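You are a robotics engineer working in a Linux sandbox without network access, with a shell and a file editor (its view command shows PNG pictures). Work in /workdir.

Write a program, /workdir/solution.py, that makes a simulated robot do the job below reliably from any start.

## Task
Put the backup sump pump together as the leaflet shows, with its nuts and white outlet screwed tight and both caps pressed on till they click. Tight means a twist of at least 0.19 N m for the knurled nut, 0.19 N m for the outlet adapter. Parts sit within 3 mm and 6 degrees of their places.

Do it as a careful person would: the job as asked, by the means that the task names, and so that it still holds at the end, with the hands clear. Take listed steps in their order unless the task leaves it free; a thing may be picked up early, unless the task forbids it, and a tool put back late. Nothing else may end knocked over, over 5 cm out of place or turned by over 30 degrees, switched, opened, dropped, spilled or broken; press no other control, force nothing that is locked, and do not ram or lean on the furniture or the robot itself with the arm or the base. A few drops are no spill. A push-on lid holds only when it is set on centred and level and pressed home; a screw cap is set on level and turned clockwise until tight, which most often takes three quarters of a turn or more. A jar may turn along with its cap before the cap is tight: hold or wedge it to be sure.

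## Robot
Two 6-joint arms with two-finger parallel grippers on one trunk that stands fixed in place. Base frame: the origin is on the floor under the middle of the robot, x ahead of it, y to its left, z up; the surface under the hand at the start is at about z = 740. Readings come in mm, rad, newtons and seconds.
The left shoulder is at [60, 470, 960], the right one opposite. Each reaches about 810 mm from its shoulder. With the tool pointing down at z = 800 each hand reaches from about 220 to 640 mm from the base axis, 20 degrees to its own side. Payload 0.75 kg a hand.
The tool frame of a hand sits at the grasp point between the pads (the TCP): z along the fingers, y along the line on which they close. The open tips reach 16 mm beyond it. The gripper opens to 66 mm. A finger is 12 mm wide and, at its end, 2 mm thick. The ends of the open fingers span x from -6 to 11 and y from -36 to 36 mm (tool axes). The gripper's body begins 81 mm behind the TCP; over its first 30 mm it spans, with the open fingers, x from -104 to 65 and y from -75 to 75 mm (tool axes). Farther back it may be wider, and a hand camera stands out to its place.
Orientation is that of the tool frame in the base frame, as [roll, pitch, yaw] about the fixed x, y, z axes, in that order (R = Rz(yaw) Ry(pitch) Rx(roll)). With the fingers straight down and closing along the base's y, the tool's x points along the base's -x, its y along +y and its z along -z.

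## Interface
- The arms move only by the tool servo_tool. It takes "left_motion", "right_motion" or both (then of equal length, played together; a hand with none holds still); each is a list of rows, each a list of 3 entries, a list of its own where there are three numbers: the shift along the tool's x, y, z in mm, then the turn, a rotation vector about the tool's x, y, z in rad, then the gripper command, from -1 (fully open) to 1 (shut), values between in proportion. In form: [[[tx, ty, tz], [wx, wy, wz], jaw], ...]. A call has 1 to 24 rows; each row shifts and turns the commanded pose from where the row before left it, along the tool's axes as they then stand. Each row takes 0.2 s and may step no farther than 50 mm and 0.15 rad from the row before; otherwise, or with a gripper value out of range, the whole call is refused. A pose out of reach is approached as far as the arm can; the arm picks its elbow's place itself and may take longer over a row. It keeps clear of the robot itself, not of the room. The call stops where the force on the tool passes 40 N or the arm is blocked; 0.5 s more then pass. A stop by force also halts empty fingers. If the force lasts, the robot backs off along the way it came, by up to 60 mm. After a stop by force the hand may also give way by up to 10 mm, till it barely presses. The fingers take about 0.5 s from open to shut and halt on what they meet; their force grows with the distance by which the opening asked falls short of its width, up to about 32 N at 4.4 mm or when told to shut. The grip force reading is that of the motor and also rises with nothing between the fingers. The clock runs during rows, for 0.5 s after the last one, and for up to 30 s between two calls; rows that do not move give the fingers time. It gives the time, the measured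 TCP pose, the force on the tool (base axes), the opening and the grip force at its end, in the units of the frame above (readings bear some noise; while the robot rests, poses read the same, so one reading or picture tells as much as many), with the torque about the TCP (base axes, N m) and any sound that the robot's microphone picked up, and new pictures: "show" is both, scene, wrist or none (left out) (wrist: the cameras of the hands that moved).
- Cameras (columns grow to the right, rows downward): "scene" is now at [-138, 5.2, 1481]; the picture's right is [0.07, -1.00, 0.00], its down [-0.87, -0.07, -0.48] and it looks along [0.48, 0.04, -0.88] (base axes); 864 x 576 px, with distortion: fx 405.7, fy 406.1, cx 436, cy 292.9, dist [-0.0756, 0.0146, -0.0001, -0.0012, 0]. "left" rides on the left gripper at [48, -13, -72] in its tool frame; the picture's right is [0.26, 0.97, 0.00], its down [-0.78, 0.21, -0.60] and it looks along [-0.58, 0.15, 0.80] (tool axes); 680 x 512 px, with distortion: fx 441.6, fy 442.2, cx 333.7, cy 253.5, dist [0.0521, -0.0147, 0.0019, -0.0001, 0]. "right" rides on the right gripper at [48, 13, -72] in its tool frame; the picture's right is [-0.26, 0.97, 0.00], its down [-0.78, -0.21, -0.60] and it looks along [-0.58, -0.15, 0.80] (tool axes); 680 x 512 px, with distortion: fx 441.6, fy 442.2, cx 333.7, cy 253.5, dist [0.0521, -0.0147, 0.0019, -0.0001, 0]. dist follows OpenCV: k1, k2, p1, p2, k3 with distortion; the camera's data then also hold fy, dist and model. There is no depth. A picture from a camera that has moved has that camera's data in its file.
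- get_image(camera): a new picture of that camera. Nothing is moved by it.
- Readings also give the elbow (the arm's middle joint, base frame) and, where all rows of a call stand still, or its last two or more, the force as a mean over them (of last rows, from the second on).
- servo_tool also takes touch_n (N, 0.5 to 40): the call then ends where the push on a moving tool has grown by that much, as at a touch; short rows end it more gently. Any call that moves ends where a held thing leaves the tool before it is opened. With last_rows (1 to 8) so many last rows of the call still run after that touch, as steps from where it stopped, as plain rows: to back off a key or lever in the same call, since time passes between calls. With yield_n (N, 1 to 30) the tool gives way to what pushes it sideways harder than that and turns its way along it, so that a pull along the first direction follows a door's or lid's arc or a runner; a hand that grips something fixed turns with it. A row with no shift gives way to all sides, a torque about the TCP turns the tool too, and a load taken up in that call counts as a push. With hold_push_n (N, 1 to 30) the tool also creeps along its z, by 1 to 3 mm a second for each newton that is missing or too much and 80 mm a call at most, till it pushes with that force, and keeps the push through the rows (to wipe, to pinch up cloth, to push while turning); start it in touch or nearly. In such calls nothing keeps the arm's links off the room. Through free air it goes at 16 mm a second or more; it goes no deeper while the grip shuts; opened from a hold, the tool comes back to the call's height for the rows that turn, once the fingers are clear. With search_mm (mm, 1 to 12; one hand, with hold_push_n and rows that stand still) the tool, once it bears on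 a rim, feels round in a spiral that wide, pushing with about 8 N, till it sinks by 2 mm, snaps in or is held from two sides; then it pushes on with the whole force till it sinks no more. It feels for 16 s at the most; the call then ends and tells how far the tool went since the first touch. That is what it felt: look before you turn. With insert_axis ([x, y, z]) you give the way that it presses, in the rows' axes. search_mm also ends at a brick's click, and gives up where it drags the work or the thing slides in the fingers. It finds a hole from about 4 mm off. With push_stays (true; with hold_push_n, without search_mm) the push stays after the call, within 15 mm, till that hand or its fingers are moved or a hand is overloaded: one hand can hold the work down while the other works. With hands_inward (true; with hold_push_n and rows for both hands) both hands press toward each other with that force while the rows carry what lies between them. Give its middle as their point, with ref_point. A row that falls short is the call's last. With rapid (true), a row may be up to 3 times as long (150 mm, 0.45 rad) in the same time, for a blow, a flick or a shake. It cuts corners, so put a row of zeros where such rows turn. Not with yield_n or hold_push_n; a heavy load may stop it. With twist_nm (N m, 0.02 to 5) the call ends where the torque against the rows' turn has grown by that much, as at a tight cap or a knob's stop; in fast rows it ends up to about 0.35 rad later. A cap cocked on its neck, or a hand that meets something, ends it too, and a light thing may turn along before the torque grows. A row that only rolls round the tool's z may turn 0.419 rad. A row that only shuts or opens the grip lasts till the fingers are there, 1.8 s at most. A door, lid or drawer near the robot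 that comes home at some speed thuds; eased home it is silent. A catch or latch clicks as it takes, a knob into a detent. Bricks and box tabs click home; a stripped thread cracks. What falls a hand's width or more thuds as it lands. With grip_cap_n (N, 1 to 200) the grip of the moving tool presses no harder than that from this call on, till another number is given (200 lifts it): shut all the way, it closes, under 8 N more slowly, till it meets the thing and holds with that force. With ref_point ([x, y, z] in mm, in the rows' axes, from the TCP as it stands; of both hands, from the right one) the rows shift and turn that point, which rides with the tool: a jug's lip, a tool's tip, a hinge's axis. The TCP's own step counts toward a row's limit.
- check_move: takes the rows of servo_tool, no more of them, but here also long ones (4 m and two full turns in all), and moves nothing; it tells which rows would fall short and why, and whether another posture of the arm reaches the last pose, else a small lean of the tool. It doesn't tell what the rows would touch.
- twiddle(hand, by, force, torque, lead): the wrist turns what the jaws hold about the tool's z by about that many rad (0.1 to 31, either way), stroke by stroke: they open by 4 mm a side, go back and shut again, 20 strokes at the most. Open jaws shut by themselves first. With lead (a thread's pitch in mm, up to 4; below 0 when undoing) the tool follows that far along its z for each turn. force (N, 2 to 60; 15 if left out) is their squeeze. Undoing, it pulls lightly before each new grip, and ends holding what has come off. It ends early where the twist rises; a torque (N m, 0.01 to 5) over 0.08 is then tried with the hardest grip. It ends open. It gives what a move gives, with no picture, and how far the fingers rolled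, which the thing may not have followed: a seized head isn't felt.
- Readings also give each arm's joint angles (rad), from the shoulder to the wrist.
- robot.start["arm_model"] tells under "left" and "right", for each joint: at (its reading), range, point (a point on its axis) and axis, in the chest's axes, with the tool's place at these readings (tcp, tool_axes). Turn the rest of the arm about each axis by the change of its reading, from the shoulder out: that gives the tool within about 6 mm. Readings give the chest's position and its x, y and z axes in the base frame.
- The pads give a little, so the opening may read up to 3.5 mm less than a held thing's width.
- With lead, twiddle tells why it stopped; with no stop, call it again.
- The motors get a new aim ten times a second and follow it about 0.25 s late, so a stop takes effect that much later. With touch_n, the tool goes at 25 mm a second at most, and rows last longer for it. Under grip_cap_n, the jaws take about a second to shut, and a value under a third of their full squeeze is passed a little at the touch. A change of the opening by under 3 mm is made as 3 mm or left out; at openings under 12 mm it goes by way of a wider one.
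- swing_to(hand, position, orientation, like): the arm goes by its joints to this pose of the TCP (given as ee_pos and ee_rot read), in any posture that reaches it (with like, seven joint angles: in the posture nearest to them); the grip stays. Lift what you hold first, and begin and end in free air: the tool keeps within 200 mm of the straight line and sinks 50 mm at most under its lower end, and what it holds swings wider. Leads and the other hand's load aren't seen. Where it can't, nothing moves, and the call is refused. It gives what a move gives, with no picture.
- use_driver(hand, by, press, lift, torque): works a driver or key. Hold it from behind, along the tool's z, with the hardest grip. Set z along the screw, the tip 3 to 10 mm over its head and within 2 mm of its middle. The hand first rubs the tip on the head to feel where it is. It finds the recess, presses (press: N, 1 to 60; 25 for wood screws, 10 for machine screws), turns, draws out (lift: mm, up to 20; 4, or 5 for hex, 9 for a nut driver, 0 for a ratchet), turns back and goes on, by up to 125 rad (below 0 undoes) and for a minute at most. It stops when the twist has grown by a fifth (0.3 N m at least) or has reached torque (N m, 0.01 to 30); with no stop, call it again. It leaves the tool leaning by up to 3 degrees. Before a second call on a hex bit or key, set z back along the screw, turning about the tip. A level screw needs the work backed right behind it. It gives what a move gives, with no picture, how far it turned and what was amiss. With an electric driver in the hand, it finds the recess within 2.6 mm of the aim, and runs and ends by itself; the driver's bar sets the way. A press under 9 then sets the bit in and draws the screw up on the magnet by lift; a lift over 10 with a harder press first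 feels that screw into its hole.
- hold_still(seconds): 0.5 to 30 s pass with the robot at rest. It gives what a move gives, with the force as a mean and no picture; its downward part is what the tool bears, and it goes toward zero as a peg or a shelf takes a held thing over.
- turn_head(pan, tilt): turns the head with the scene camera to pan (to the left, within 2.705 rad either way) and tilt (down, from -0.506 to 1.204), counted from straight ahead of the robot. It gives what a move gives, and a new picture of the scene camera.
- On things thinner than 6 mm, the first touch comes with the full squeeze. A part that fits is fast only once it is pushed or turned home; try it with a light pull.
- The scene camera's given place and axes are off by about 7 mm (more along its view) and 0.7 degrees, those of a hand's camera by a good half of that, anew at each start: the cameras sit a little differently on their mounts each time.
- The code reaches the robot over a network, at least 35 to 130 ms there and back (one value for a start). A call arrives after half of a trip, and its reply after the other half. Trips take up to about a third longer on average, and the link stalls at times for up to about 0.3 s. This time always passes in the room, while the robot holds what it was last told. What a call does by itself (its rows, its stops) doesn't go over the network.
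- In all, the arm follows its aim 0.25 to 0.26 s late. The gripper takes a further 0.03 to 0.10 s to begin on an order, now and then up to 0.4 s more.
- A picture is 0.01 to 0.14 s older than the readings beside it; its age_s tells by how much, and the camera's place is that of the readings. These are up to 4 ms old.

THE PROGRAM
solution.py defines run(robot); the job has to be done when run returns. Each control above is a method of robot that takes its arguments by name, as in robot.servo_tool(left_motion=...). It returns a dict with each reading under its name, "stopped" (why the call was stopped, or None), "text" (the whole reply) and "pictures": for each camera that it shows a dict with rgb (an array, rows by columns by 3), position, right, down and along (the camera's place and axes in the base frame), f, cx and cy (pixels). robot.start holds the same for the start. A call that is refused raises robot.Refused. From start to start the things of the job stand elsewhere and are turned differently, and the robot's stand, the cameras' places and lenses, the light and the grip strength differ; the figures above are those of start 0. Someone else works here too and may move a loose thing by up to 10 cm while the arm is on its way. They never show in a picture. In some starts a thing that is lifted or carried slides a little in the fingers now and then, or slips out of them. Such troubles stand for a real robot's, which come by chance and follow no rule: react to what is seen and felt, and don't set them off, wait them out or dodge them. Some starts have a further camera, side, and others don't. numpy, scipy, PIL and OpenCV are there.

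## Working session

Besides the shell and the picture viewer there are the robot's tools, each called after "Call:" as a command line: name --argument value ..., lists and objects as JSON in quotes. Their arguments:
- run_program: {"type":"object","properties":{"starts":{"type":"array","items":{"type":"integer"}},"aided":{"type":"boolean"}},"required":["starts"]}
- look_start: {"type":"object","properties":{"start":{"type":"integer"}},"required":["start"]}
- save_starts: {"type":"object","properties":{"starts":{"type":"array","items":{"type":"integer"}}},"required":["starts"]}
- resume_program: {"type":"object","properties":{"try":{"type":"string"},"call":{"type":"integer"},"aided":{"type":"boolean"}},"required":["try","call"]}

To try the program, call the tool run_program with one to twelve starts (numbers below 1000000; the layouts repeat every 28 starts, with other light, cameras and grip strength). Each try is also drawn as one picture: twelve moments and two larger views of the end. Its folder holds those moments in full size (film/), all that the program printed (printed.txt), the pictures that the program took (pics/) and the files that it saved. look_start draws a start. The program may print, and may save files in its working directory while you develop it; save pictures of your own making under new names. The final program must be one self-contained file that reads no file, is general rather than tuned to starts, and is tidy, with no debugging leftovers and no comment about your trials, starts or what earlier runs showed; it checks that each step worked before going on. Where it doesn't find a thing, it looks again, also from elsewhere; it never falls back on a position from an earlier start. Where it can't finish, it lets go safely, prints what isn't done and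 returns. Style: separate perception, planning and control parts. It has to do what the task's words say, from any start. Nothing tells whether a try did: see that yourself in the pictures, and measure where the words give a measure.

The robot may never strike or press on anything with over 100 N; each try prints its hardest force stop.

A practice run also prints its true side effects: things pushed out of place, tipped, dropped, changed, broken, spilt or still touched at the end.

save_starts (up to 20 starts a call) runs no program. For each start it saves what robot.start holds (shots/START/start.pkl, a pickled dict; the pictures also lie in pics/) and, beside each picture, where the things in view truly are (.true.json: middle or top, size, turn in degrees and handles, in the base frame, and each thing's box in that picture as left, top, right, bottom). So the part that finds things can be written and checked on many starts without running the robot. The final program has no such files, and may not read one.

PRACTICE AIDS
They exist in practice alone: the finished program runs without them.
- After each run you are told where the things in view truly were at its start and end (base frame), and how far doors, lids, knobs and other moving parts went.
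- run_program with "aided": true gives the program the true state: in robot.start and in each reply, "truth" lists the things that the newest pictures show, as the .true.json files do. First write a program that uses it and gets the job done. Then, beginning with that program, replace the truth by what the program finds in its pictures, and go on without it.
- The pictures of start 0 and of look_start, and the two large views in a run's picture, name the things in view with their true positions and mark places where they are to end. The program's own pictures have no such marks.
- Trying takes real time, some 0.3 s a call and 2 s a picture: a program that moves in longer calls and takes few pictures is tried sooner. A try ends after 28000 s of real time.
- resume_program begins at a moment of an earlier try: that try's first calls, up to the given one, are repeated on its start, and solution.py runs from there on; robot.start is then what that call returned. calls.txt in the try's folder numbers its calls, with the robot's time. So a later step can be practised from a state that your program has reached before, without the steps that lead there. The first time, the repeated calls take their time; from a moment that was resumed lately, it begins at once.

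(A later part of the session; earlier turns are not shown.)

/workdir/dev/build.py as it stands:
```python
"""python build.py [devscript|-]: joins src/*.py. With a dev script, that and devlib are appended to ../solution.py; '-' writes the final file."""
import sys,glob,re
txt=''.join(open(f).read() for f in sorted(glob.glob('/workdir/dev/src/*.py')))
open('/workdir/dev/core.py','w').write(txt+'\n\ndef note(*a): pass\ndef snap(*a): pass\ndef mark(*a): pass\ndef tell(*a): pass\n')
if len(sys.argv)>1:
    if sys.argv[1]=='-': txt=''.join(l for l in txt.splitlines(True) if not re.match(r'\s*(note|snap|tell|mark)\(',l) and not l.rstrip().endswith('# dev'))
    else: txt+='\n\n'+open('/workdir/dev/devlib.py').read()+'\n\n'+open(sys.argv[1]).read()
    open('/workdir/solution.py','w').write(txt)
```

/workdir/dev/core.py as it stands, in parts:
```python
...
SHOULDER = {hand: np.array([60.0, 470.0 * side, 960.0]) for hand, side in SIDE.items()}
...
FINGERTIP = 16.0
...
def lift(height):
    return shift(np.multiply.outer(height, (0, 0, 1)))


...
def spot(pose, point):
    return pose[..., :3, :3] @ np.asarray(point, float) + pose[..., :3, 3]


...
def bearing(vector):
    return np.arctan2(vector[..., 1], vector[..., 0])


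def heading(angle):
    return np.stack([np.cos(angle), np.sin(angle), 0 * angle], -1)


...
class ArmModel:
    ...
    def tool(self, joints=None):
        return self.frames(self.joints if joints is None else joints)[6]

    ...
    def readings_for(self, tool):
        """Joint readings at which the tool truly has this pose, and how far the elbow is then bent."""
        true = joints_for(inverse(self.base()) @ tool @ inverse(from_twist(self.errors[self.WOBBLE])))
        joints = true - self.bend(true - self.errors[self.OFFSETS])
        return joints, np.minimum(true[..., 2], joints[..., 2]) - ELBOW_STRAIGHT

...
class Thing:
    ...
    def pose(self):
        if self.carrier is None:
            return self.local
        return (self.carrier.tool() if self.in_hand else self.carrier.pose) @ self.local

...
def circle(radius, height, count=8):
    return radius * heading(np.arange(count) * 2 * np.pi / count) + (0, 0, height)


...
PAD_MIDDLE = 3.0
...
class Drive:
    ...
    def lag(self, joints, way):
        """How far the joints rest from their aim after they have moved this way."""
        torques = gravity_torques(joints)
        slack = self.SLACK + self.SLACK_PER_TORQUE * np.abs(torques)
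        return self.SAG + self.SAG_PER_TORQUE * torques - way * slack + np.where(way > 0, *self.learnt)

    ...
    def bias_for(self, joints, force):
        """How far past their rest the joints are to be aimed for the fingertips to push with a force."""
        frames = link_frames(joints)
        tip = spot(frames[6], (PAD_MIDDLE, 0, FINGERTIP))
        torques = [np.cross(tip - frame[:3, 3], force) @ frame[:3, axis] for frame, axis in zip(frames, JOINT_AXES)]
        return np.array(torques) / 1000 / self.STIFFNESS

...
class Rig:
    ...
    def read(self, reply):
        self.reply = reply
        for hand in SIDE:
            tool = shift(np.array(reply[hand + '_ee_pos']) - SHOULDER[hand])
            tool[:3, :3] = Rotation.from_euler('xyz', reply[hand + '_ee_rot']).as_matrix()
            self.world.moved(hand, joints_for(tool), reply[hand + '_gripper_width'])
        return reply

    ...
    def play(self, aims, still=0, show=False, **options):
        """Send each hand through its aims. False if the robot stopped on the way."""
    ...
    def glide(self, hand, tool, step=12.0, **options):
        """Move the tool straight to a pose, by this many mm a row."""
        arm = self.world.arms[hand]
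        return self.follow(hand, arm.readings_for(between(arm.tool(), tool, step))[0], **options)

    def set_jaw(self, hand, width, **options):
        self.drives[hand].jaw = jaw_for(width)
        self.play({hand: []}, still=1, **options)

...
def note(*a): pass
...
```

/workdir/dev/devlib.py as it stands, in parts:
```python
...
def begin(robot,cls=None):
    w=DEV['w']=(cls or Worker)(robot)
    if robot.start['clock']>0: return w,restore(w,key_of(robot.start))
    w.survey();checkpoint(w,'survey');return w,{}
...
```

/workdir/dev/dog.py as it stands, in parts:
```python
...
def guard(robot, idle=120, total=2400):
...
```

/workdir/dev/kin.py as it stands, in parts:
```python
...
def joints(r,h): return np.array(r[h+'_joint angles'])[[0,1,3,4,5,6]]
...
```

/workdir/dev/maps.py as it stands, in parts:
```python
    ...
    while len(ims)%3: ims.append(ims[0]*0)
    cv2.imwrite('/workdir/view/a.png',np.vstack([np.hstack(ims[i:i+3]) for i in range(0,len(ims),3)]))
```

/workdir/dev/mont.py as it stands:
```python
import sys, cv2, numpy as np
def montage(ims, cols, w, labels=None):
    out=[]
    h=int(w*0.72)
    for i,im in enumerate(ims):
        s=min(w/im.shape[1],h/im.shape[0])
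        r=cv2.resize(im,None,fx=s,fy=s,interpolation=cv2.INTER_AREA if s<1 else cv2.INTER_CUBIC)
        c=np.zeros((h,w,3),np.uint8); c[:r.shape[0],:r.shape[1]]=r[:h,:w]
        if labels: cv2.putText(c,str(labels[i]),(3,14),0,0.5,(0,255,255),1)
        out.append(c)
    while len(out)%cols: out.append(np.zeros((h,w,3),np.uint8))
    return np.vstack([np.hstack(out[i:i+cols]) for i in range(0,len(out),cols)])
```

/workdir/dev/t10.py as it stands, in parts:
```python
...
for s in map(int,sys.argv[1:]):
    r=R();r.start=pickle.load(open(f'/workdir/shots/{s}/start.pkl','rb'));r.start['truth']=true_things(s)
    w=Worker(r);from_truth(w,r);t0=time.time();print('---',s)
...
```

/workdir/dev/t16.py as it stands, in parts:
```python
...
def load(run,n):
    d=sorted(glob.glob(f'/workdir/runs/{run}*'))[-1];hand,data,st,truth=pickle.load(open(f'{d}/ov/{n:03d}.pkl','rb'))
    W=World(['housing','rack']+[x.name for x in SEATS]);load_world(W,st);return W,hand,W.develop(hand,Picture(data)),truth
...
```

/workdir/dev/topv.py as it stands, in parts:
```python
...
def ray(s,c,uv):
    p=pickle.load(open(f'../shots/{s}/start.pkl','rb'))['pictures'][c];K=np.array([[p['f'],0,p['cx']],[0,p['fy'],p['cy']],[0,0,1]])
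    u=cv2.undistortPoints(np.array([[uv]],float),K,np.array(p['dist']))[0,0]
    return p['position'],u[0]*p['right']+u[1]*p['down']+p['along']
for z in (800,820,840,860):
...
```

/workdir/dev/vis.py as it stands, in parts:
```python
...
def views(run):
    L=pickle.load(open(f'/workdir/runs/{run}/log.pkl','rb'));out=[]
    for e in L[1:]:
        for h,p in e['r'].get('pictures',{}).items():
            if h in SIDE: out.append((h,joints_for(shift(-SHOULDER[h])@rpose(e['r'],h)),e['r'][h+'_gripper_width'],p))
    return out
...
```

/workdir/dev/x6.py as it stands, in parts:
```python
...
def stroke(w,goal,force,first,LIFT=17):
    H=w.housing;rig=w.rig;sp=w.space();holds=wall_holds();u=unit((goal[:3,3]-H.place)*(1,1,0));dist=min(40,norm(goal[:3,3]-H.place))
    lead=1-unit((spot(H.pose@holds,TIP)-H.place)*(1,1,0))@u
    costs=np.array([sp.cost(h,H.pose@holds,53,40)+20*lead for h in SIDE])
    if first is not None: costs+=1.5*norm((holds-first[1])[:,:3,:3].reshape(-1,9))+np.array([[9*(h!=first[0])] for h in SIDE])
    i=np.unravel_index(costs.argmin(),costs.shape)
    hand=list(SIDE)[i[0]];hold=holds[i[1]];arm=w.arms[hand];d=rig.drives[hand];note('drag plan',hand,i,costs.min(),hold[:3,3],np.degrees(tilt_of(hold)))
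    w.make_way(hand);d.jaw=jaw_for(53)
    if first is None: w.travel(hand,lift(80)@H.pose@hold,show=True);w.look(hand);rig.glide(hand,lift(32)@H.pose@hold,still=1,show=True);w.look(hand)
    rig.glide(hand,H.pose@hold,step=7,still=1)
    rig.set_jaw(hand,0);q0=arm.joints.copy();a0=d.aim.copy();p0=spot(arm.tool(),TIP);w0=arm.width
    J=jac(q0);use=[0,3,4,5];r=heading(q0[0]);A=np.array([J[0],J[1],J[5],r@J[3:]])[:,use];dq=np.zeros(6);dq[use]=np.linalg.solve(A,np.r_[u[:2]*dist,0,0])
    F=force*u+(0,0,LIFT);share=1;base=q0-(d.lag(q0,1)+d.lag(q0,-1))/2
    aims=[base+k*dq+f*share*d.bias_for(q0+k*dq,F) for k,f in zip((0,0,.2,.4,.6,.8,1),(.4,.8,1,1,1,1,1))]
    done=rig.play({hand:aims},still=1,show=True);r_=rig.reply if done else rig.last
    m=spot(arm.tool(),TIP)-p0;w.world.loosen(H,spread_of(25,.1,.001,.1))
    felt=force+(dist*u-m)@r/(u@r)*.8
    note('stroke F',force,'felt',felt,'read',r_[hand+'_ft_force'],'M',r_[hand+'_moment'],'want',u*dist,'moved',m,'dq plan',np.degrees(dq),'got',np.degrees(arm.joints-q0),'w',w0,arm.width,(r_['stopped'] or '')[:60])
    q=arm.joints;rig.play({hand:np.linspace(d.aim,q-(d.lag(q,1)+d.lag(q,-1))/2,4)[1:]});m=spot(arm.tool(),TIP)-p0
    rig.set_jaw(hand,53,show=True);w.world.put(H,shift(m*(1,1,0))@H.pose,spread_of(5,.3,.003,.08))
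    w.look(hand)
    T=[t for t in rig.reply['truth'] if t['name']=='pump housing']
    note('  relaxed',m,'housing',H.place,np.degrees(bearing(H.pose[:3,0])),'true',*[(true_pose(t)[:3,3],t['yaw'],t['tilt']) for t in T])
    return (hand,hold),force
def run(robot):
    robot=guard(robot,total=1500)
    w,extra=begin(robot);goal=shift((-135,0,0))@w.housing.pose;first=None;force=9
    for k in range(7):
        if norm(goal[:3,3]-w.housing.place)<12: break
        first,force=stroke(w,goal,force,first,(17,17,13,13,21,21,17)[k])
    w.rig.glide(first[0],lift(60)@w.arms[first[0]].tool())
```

```bash
cd /workdir/dev; python - <<'E'
s=open('x6.py').read()
s=s.replace("+20*lead for h","+20*lead+4*np.maximum(0,1.1-w.arms[h].readings_for(H.pose@holds)[1]) for h")
s=s.replace("(17,17,13,13,21,21,17)[k]","(9,5,9,5,2,12,9)[k]")
s=s.replace("'w',w0,arm.width","'q',np.degrees(q0),'tau',d.STIFFNESS*(aims[-1]-base+q0-arm.joints),'w',w0,arm.width")
open('x6.py','w').write(s)
E
python build.py x6.py
```

```text
(no output)
```

Call:
resume_program --try "024_start21" --call 32 --aided true

```text
start 21: the program ran to its end; ended at 203 s after 47 calls; force stops 0; side effects: none; picture: runs/030_start21/film.png
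truly, at the start (base frame, mm): pump housing middle [603.0, 99.0, 782.0], turned -88.0 degrees; impeller shaft middle [640.0, -145.0, 782.0], turned -90.0 degrees; impeller middle [519.0, 466.0, 766.0], turned 180.0 degrees; seal ring middle [455.0, 336.0, 750.0], turned -85.0 degrees; pump motor middle [605.0, 325.0, 776.0], turned -90.0 degrees; check poppet middle [462.0, -377.0, 759.0], turned -124.0 degrees; riser pipe middle [504.0, -232.0, 780.0], turned -11.0 degrees; float rod middle [640.0, -265.0, 811.0], turned -90.0 degrees; float bumper middle [382.0, -147.0, 747.0], turned -157.0 degrees; float middle [597.0, -345.0, 765.0], turned -17.0 degrees; knurled nut middle [371.0, 2.0, 748.0], turned -161.0 degrees; knurled nut middle [551.0, -89.0, 748.0], turned -19.0 degrees; knurled nut middle [364.0, 94.0, 748.0], turned -61.0 degrees; terminal cap middle [672.0, 492.0, 750.0], turned -74.0 degrees; outlet adapter middle [711.0, -352.0, 763.0], turned 178.0 degrees; float stop middle [495.0, -137.0, 749.0], turned 105.0 degrees
truly, at the end (base frame, mm): pump housing middle [483.0, 108.0, 782.0], turned -73.0 degrees; impeller shaft middle [640.0, -145.0, 782.0], turned -90.0 degrees; impeller middle [519.0, 466.0, 766.0], turned 180.0 degrees; seal ring middle [455.0, 336.0, 750.0], turned -85.0 degrees; pump motor middle [605.0, 325.0, 776.0], turned -90.0 degrees; check poppet middle [462.0, -377.0, 759.0], turned -124.0 degrees; riser pipe middle [504.0, -232.0, 780.0], turned -11.0 degrees; float rod middle [640.0, -265.0, 811.0], turned -90.0 degrees; float bumper middle [382.0, -147.0, 747.0], turned -157.0 degrees; float middle [597.0, -345.0, 765.0], turned -17.0 degrees; knurled nut middle [371.0, 2.0, 748.0], turned -161.0 degrees; knurled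 nut middle [551.0, -89.0, 748.0], turned -19.0 degrees; knurled nut middle [364.0, 94.0, 748.0], turned -61.0 degrees; terminal cap middle [672.0, 492.0, 750.0], turned -74.0 degrees; outlet adapter middle [711.0, -352.0, 763.0], turned 178.0 degrees; float stop middle [495.0, -137.0, 749.0], turned 105.0 degrees
```

```bash
cd /workdir/dev; W=380 ./lg 030 | grep -v -E ' pic |settle|  at | stop stopped'; cat ../runs/030*/printed.txt | tail
```

```text
 126.8 drag plan left (0, 528) 2.99 [ -2.7 -59.6  42. ] 159.62
 152.3 stroke F 9 felt 18.94 read [29.6, -4.8, -9.1] M [-0.24, -0.73, 0.2] want [-40.   0.   0.] moved [-26.2   2.    6.5] dq plan [-2.4  0.   0.   2.   8.5 -4.9] got [ 0.3 -0.  -1.5 -3.3  8.9 -3.8] q [-34.8  54.5  58.7 -11.1  52.8  66.5] tau [-5.3 -3.6  5.6 -0.2  1.2 -0.2] w 35.3 35.0 
 154.4   relaxed [-26.2   2.    7. ] housing [580.  108.7 740.2] -86.11 true (array([577.6, 109. , 740. ]), -86.0, 0)
 154.4 drag plan left (0, 528) 2.24 [ -2.7 -59.6  42. ] 159.62
 160.8 stroke F 9 felt 20.22 read [-3.9, 2.5, 1.2] M [0.35, -0.12, 0.1] want [-40.   -1.2  -0. ] moved [-23.1   3.1   4.7] dq plan [-2.7  0.   0.   2.6  8.1 -5.6] got [ 0.  -0.4 -0.8 -1.7  7.5 -4.1] q [-36.4  49.1  69.5 -11.3  46.2  65.7] tau [-5.4  0.5  4.1 -0.3  1.8 -0.3] w 35.3 34.6 stopped in row 8 (left hand): the arm was blocked; the comma
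 162.9   relaxed [-23.2   3.1   4.7] housing [556.8 112.2 740.2] -84.87 true (array([554.5, 112. , 740. ]), -85.0, 0)
 162.9 drag plan left (0, 528) 1.88 [ -2.7 -59.6  42. ] 159.62
 168.7 stroke F 9 felt 21.33 read [-5.8, 4.0, 1.2] M [0.28, -0.14, 0.15] want [-39.9  -3.2   0. ] moved [-22.9   0.2   4.8] dq plan [-3.   0.   0.   2.8  7.5 -6. ] got [-0.2 -0.5 -0.5 -2.1  6.6 -4.2] q [-37.8  45.5  76.4 -11.1  43.1  61.8] tau [-5.7 -1.2  1.8 -0.3  1.8 -0.3] w 35.3 34.6 stopped in row 8 (left hand): the arm was blocked (hand on s
 170.6   relaxed [-22.9   0.2   4.8] housing [533.9 114.4 740.2] -82.32 true (array([531.3, 115. , 740. ]), -83.0, 0)
 170.6 drag plan left (0, 432) 1.67 [  0.2 -59.6  42.2] 169.23
 176.2 stroke F 9 felt 22.9 read [-0.3, -1.3, 7.2] M [0.28, 0.07, 0.04] want [-39.6  -5.6  -0. ] moved [-20.7  -1.3   4.2] dq plan [-3.4  0.   0.   0.6  7.  -3.5] got [-0.1 -0.4 -0.4 -4.   5.1 -0.4] q [-42.3  45.9  74.3   2.   50.   45.8] tau [-6.2  0.2  2.1 -0.5  2.3 -0.6] w 35.3 34.3 stopped in row 8 (left hand): the arm was blocked; the comma
 178.3   relaxed [-20.7  -1.3   4.2] housing [513.2 116.4 740.4] -79.21 true (array([510.9, 116.9, 740. ]), -79.0, 0)
 178.3 drag plan left (0, 432) 1.27 [  0.2 -59.6  42.2] 169.23
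 183.8 stroke F 9 felt 31.0 read [-5.0, 2.9, 5.0] M [0.27, 0.2, 0.08] want [-38.7 -10.   -0. ] moved [-11.3  -2.3   2.3] dq plan [-3.9  0.   0.   0.7  5.8 -4.1] got [ 0.5 -0.1 -0.3 -4.5  2.7 -0.2] q [-44.2  43.4  79.1   2.9  47.5  40. ] tau [-7.4  0.4  2.3 -0.5  2.8 -0.7] w 35.0 34.3 stopped in row 6 (left hand): the arm was blocked; the comma
 185.9   relaxed [-11.4  -2.2   2.3] housing [501.5 115.7 740.5] -77.48 true (array([498.8, 116.9, 740. ]), -78.0, 0)
 185.9 drag plan left (0, 432) 1.32 [  0.2 -59.6  42.2] 169.23
 191.2 stroke F 9 felt 30.84 read [0.0, -0.1, 4.6] M [0.2, 0.21, 0.04] want [-31.1 -10.3  -0. ] moved [-8.5 -5.   2.6] dq plan [-3.4  0.   0.   0.6  4.1 -3.6] got [ 0.3 -0.1 -0.3 -4.2  1.6 -0.4] q [-45.2  42.1  81.9   3.3  45.7  37.3] tau [-7.  -4.8 -0.7 -0.4  2.1 -0.6] w 35.0 34.3 stopped in row 6 (left hand): the arm was blocked; the comma
 193.3   relaxed [-8.6 -5.   2.7] housing [492.2 114.1 740.5] -75.42 true (array([489.5, 115.8, 740. ]), -76.0, 0)
 193.3 drag plan left (0, 432) 1.39 [  0.2 -59.6  42.2] 169.23
 198.8 stroke F 9 felt 26.32 read [-1.7, -0.2, 2.5] M [0.26, 0.2, 0.08] want [-21.8  -8.7  -0. ] moved [-7.3 -6.   2.2] dq plan [-2.5  0.   0.   0.5  2.5 -2.7] got [ 0.3 -0.1 -0.2 -4.3  0.8 -1.4] q [-46.5  41.5  82.9   4.2  45.2  32.9] tau [-6.5 -3.5 -0.6 -0.4  1.4 -0.3] w 35.0 34.3 stopped in row 7 (left hand): the arm was blocked; the comma
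 200.9   relaxed [-7.3 -5.9  2.2] housing [483.8 111.7 740.6] -72.88 true (array([481.2, 113.7, 740. ]), -73.0, 0)
```

```bash
cd /workdir/dev; cat > x8.py <<'E'
def run(robot):
    robot=guard(robot,total=1500)
    w,extra=begin(robot);hand='left';rig=w.rig;arm=w.arms[hand];d=rig.drives[hand];tip=(PAD_MIDDLE,0,FINGERTIP);up=np.array([0,0,1.])
    for mode in ('contact','free'):
        t0=arm.tool();q0=arm.joints.copy();u=heading(bearing(SHOULDER[hand]-t0[:3,3]));base=q0-(d.lag(q0,1)+d.lag(q0,-1))/2;note('--',mode,np.degrees(q0))
        for a,f in [(0,0),(0,1)]+[(k,1) for k in np.arange(1.5,12.1,1.5)]:
            dq=np.radians([0,0,0,0,a,0]);aim=base+dq+f*d.bias_for(q0+dq,(7*u+9*up)*(mode=='contact'))
            done=rig.play({hand:np.linspace(d.aim,aim,3)[1:]},show=True);r=rig.reply if done else rig.last
            T=[t for t in r.get('truth',[]) if t['name']=='pump housing'];R=-np.array(r[hand+'_ft_force']);m=spot(arm.tool(),tip)-spot(t0,tip);J=np.degrees(np.array(r[hand+'_joint angles']))
            note('a',a,'read r,t,z',np.array([R@u,R@np.cross(up,u),R[2]]),'M',r[hand+'_moment'],'moved',np.array([m@u,m@np.cross(up,u),m[2]]),'aim',np.degrees(aim-base),'dq',np.degrees(arm.joints-q0),'J',J,'w',r[hand+'_gripper_width'],*[(t['centre'],t['yaw'],t['tilt']) for t in T],(r['stopped'] or '')[:30])
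            if not done: break
        if mode=='contact':
            q=arm.joints;rig.play({hand:np.linspace(d.aim,q-(d.lag(q,1)+d.lag(q,-1))/2,4)[1:]});w.rig.set_jaw(hand,53);rig.glide(hand,lift(60)@arm.tool());rig.glide(hand,lift(70)@t0)
E
python build.py x8.py
```

```text
(no output)
```

Call:
resume_program --try "025_start21" --call 41 --aided true

```text
start 21: the program ran to its end; ended at 178 s after 24 calls; force stops 0; side effects: none; picture: runs/031_start21/film.png
truly, at the start (base frame, mm): pump housing middle [603.0, 99.0, 782.0], turned -88.0 degrees; impeller shaft middle [640.0, -145.0, 782.0], turned -90.0 degrees; impeller middle [519.0, 466.0, 766.0], turned 180.0 degrees; seal ring middle [455.0, 336.0, 750.0], turned -85.0 degrees; pump motor middle [605.0, 325.0, 776.0], turned -90.0 degrees; check poppet middle [462.0, -377.0, 759.0], turned -124.0 degrees; riser pipe middle [504.0, -232.0, 780.0], turned -11.0 degrees; float rod middle [640.0, -265.0, 811.0], turned -90.0 degrees; float bumper middle [382.0, -147.0, 747.0], turned -157.0 degrees; float middle [597.0, -345.0, 765.0], turned -17.0 degrees; knurled nut middle [371.0, 2.0, 748.0], turned -161.0 degrees; knurled nut middle [551.0, -89.0, 748.0], turned -19.0 degrees; knurled nut middle [364.0, 94.0, 748.0], turned -61.0 degrees; terminal cap middle [672.0, 492.0, 750.0], turned -74.0 degrees; outlet adapter middle [711.0, -352.0, 763.0], turned 178.0 degrees; float stop middle [495.0, -137.0, 749.0], turned 105.0 degrees
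truly, at the end (base frame, mm): pump housing middle [570.0, 114.0, 782.0], turned -93.0 degrees; impeller shaft middle [640.0, -145.0, 782.0], turned -90.0 degrees; impeller middle [519.0, 466.0, 766.0], turned 180.0 degrees; seal ring middle [455.0, 336.0, 750.0], turned -85.0 degrees; pump motor middle [605.0, 325.0, 776.0], turned -90.0 degrees; check poppet middle [462.0, -377.0, 759.0], turned -124.0 degrees; riser pipe middle [504.0, -232.0, 780.0], turned -11.0 degrees; float rod middle [640.0, -265.0, 811.0], turned -90.0 degrees; float bumper middle [382.0, -147.0, 747.0], turned -157.0 degrees; float middle [597.0, -345.0, 765.0], turned -17.0 degrees; knurled nut middle [371.0, 2.0, 748.0], turned -161.0 degrees; knurled nut middle [551.0, -89.0, 748.0], turned -19.0 degrees; knurled nut middle [364.0, 94.0, 748.0], turned -61.0 degrees; terminal cap middle [672.0, 492.0, 750.0], turned -74.0 degrees; outlet adapter middle [711.0, -352.0, 763.0], turned 178.0 degrees; float stop middle [495.0, -137.0, 749.0], turned 105.0 degrees
```

```bash
cd /workdir/dev; W=330 ./lg 031 | grep -v -E ' pic |settle|  at '; cat ../runs/031*/printed.txt | tail
```

```text
 153.2 -- contact [-34.2  57.8  51.6 -12.4  60.3  63.6]
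 154.2 a 0 read r,t,z [12.3  0.9 -2.6] M [0.17, 0.18, 0.01] moved [ 0.  -0.   0.1] aim [0. 0. 0. 0. 0. 0.] dq [ 0.  -0.2  0.5 -0.1 -0.5 -0.4] J [ 34.2  57.7   0.   51.8  12.5  59.9 -63.3] w 34.6 ([603.0, 99.0, 782.0], -88.0, 0) 
 155.2 a 0 read r,t,z [10.7  0.7 13.6] M [-0.09, -0.68, 0.22] moved [ 1.1 -0.   0.5] aim [-0.1 -0.9 -0.2 -0.9  1.8 -0.1] dq [ 0.1 -0.2  0.3 -0.4  0.1 -0.4] J [ 34.1  57.7   0.   51.7  12.7  60.4 -63. ] w 34.3 ([603.0, 99.0, 782.0], -88.0, 0) 
 156.1 a 1.5 read r,t,z [10.7 -0.2 12.8] M [-0.26, -0.53, 0.07] moved [ 4.8 -0.4  1.3] aim [-0.1 -0.9 -0.2 -0.9  3.4 -0.1] dq [ 0.4 -0.1  0.  -0.8  1.5  0.5] J [ 33.8  57.7   0.   51.6  13.2  61.7 -64.1] w 34.6 ([600.0, 101.0, 782.0], -90.0, 0) 
 157.1 a 3.0 read r,t,z [19.9  2.1  8.4] M [-0.21, -0.59, 0.13] moved [ 8.  -0.6  1.9] aim [-0.1 -0.9 -0.2 -1.   5.  -0.1] dq [ 0.5 -0.3  0.2 -0.7  2.3  0.8] J [ 33.7  57.7   0.   51.4  13.1  62.8 -64.5] w 34.6 ([598.0, 102.0, 782.0], -90.0, 0) 
 158.0 a 4.5 read r,t,z [26.   2.4 13. ] M [-0.29, -0.62, -0.02] moved [12.1 -0.4  2.2] aim [-0.1 -0.8 -0.1 -1.   6.5 -0.1] dq [ 0.5 -0.3 -0.  -0.7  3.7  1.1] J [ 33.6  57.6   0.   51.4  13.1  64.  -64.7] w 34.6 ([594.0, 103.0, 782.0], -91.0, 0) 
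 159.0 a 6.0 read r,t,z [19.4  2.  12.8] M [-0.23, -0.7, -0.03] moved [18.  -0.2  3.2] aim [-0.1 -0.8 -0.1 -1.   8.1 -0.1] dq [ 0.7 -0.4 -0.2 -0.7  5.7  1.2] J [ 33.5  57.6   0.   51.2  13.   66.  -64.8] w 35.0 ([590.0, 105.0, 782.0], -91.0, 0) 
 159.9 a 7.5 read r,t,z [35.2  3.  11.6] M [-0.13, -0.76, -0.07] moved [21.3 -0.1  3.8] aim [-0.1 -0.8 -0.1 -1.   9.7 -0.1] dq [ 0.7 -0.4 -0.2 -0.6  6.6  1.4] J [ 33.5  57.5   0.   51.1  13.   67.  -65. ] w 35.0 ([587.0, 107.0, 782.0], -92.0, 0) 
 160.9 a 9.0 read r,t,z [27.3  3.2 12.2] M [-0.26, -0.7, -0.07] moved [28.2  0.9  4.8] aim [-0.1 -0.8 -0.1 -1.  11.3 -0.1] dq [ 0.8 -0.5 -0.4 -0.6  8.8  1.7] J [ 33.4  57.4   0.   51.   13.   69.1 -65.3] w 35.3 ([581.0, 109.0, 782.0], -92.0, 0) 
 161.9 a 10.5 read r,t,z [24.4  2.5 10.9] M [-0.32, -0.71, -0.17] moved [32.8  1.7  5.6] aim [-0.1 -0.8 -0.1 -1.  12.9 -0.1] dq [ 0.8 -0.5 -0.4 -0.7 10.1  1.8] J [ 33.4  57.4   0.   51.   13.1  70.4 -65.3] w 35.6 ([577.0, 111.0, 782.0], -92.0, 0) 
 163.0 a 12.0 read r,t,z [17.8  2.  11.6] M [-0.4, -0.48, -0.15] moved [40.1  2.7  6.7] aim [-0.1 -0.8 -0.1 -1.  14.4 -0.1] dq [ 0.8 -0.6 -0.5 -0.6 12.3  2. ] J [ 33.4  57.3   0.   51.   13.   72.5 -65.6] w 35.6 ([570.0, 114.0, 782.0], -93.0, 0) 
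 168.2 -- free [-34.3  52.4  47.4 -11.   68.5  60.3]
 169.2 a 0 read r,t,z [7.3 0.5 1.4] M [0.02, -0.13, 0.01] moved [ 2.4 -0.  -5.9] aim [0. 0. 0. 0. 0. 0.] dq [ 0.  -0.   1.1 -0.  -0.7  0.1] J [ 34.3  52.5   0.   48.3  11.   67.9 -60.3] w 53.5 ([570.0, 114.0, 782.0], -93.0, 0) 
 170.1 a 0 read r,t,z [2.2 0.2 2.2] M [-0.05, -0.16, 0.02] moved [ 3.   0.1 -5.8] aim [0. 0. 0. 0. 0. 0.] dq [-0.  -0.1  1.1  0.  -0.5  0. ] J [ 34.3  52.5   0.   48.3  11.   68.1 -60.3] w 53.5 ([570.0, 114.0, 782.0], -93.0, 0) 
 171.1 a 1.5 read r,t,z [-6.7  0.1  1.4] M [-0.07, -0.13, 0.05] moved [ 7.3  1.2 -3.6] aim [0.  0.  0.  0.  1.5 0. ] dq [ 0.  -0.   0.6 -0.   1.3 -0.1] J [ 34.3  52.5   0.   47.8  11.   69.9 -60.1] w 53.5 ([570.0, 114.0, 782.0], -93.0, 0) 
 172.0 a 3.0 read r,t,z [-3.9  0.2  1.8] M [-0.14, -0.13, 0.06] moved [11.9  1.8 -2.6] aim [0. 0. 0. 0. 3. 0.] dq [-0.  -0.1  0.2  0.1  3.  -0.2] J [ 34.3  52.5   0.   47.4  10.9  71.6 -60.2] w 53.5 ([570.0, 114.0, 782.0], -93.0, 0) 
 173.0 a 4.5 read r,t,z [-4.9 -0.6  2.2] M [-0.15, -0.1, 0.06] moved [17.7  2.4 -4.3] aim [0.  0.  0.  0.  4.5 0. ] dq [ 0.   0.   0.3  0.2  4.5 -0.1] J [ 34.3  52.5   0.   47.6  10.8  73.  -60.2] w 53.5 ([570.0, 114.0, 782.0], -93.0, 0) 
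 173.9 a 6.0 read r,t,z [-2.6 -0.4  1.2] M [-0.06, -0.21, 0.02] moved [23.   3.8 -4.8] aim [0. 0. 0. 0. 6. 0.] dq [ 0.  -0.   0.3  0.   5.8 -0.1] J [ 34.3  52.5   0.   47.7  10.9  74.3 -60.2] w 53.5 ([570.0, 114.0, 782.0], -93.0, 0) 
 174.9 a 7.5 read r,t,z [8.5 0.2 0.1] M [0.02, -0.13, -0.01] moved [27.3  4.4 -4.6] aim [0.  0.  0.  0.  7.5 0. ] dq [ 0.  -0.1  0.4 -0.   6.9 -0.1] J [ 34.3  52.5   0.   47.6  11.   75.6 -60.2] w 53.5 ([570.0, 114.0, 782.0], -93.0, 0) 
 175.9 a 9.0 read r,t,z [10.2  0.1  0.8] M [-0.14, -0.06, 0.03] moved [33.7  5.1 -7. ] aim [0. 0. 0. 0. 9. 0.] dq [ 0.  -0.1  0.8  0.1  8.2 -0.1] J [ 34.3  52.5   0.   48.   10.9  76.8 -60.2] w 53.5 ([570.0, 114.0, 782.0], -93.0, 0) 
 176.8 a 10.5 read r,t,z [3.6 0.1 1.2] M [-0.1, -0.19, 0.03] moved [40.4  6.  -8.7] aim [ 0.   0.   0.   0.  10.5  0. ] dq [ 0.  -0.1  1.1  0.   9.6  0.1] J [ 34.3  52.5   0.   48.3  11.   78.1 -60.4] w 53.5 ([570.0, 114.0, 782.0], -93.0, 0) 
 177.8 a 12.0 read r,t,z [-1.5  0.3  2.3] M [-0.05, -0.16, 0.02] moved [46.6  7.4 -7.2] aim [ 0.  0.  0.  0. 12.  0.] dq [ 0.  -0.1  0.8 -0.1 11.6 -0.1] J [ 34.3  52.5   0.   48.1  11.   80.1 -60.2] w 53.5 ([570.0, 114.0, 782.0], -93.0, 0) 
```

```bash
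cd /workdir/dev; cat topv.py | head -30; cat > t17.py <<'E'
from vis import *
import glob
def top(s,c,R=130,z=746):
    d=pickle.load(open(f'/workdir/shots/{s}/start.pkl','rb'))['pictures']['scene']
    g=np.stack(np.meshgrid(np.arange(R,-R,-1.),np.arange(R,-R,-1.),indexing='ij'),-1)+c[:2]
    P=np.concatenate([g,np.full(g.shape[:2]+(1,),z)],-1)-d['position'];A=np.array([d['right'],d['down'],d['along']])
    K=np.array([[d['f'],0,d['cx']],[0,d.get('fy',d['f']),d['cy']],[0,0,1.]])
    uv=cv2.projectPoints((P@A.T).reshape(-1,3),np.zeros(3),np.zeros(3),K,np.array(d['dist'],float))[0].reshape(g.shape).astype(np.float32)
    im=cv2.remap(np.ascontiguousarray(d['rgb'][...,::-1]),uv,None,cv2.INTER_CUBIC);cv2.putText(im,str(s),(4,20),0,.7,(0,255,255),2);cv2.circle(im,(R,R),85,(255,0,0),1);return im
ims=[top(s,np.array([t for t in true_things(s) if t['name']=='seal ring'][0]['centre'])) for s in range(24)]
cv2.imwrite('/workdir/view/a.png',np.vstack([np.hstack(ims[i:i+6]) for i in range(0,24,6)]))
E
OMP_NUM_THREADS=1 python t17.py
```

```text
from ld import *
from geo import *
import ba
D=pickle.load(open('ba2.pkl','rb'))
def top(pic,C,z=740,x0=-100,x1=1000,y0=-750,y1=850,s=1.0):
    X,Y=np.meshgrid(np.arange(x1,x0,-s),np.arange(y1,y0,-s),indexing='ij')
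    P=apply(inv(C),np.stack([X,Y,0*X+z],-1));uv=pic.project(P)
    ok=pic.is_free(uv)&(P[...,2]>10); return pic.sample(pic.rgb,uv),ok,np.linalg.norm(P,axis=-1)
st,V,it,mounts=ba.prep('007_start0');V=V[:13]+V[21:]
best=None
for v,w in zip(V,D['007_start0']['V']):
    if w['qual']<0.6: continue
    im,ok,d=top(v['pic'],w['C']); d=np.where(ok,d/(w['C'][2,3]-740),1e9)
    if best is None: best=d;out=im*0
    k=(d<=best)&ok;out[k]=im[k];best=np.minimum(best,d)
out=np.ascontiguousarray(out[...,::-1])
for x in range(-100,1000,100): cv2.line(out,(0,1000-x),(1600,1000-x),(255,255,0),1);cv2.putText(out,str(x),(0,1000-x),0,.6,(0,255,255),2)
for y in range(-700,850,100): cv2.line(out,(850-y,0),(850-y,1100),(255,255,0),1);cv2.putText(out,str(y),(850-y,20),0,.6,(0,255,255),2)
cv2.imwrite('../view/a.png',out[:900])
# deck edge from two scene cameras
def ray(s,c,uv):
    p=pickle.load(open(f'../shots/{s}/start.pkl','rb'))['pictures'][c];K=np.array([[p['f'],0,p['cx']],[0,p['fy'],p['cy']],[0,0,1]])
    u=cv2.undistortPoints(np.array([[uv]],float),K,np.array(p['dist']))[0,0]
    return p['position'],u[0]*p['right']+u[1]*p['down']+p['along']
for z in (800,820,840,860):
    o,d=ray(0,'scene',(430,312));a=o+d*(z-o[2])/d[2]
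    o,d=ray(7,'scene',((1620-1440)*1.8,(531-345)*1.8));b=o+d*(z-o[2])/d[2]
    print(z,a,b)
for uv in ((152,284),(758,322),(205,140),(620,97),(356,3),(536,17)):
    o,d=ray(0,'scene',uv);print(uv,o+d*(740-o[2])/d[2])
```

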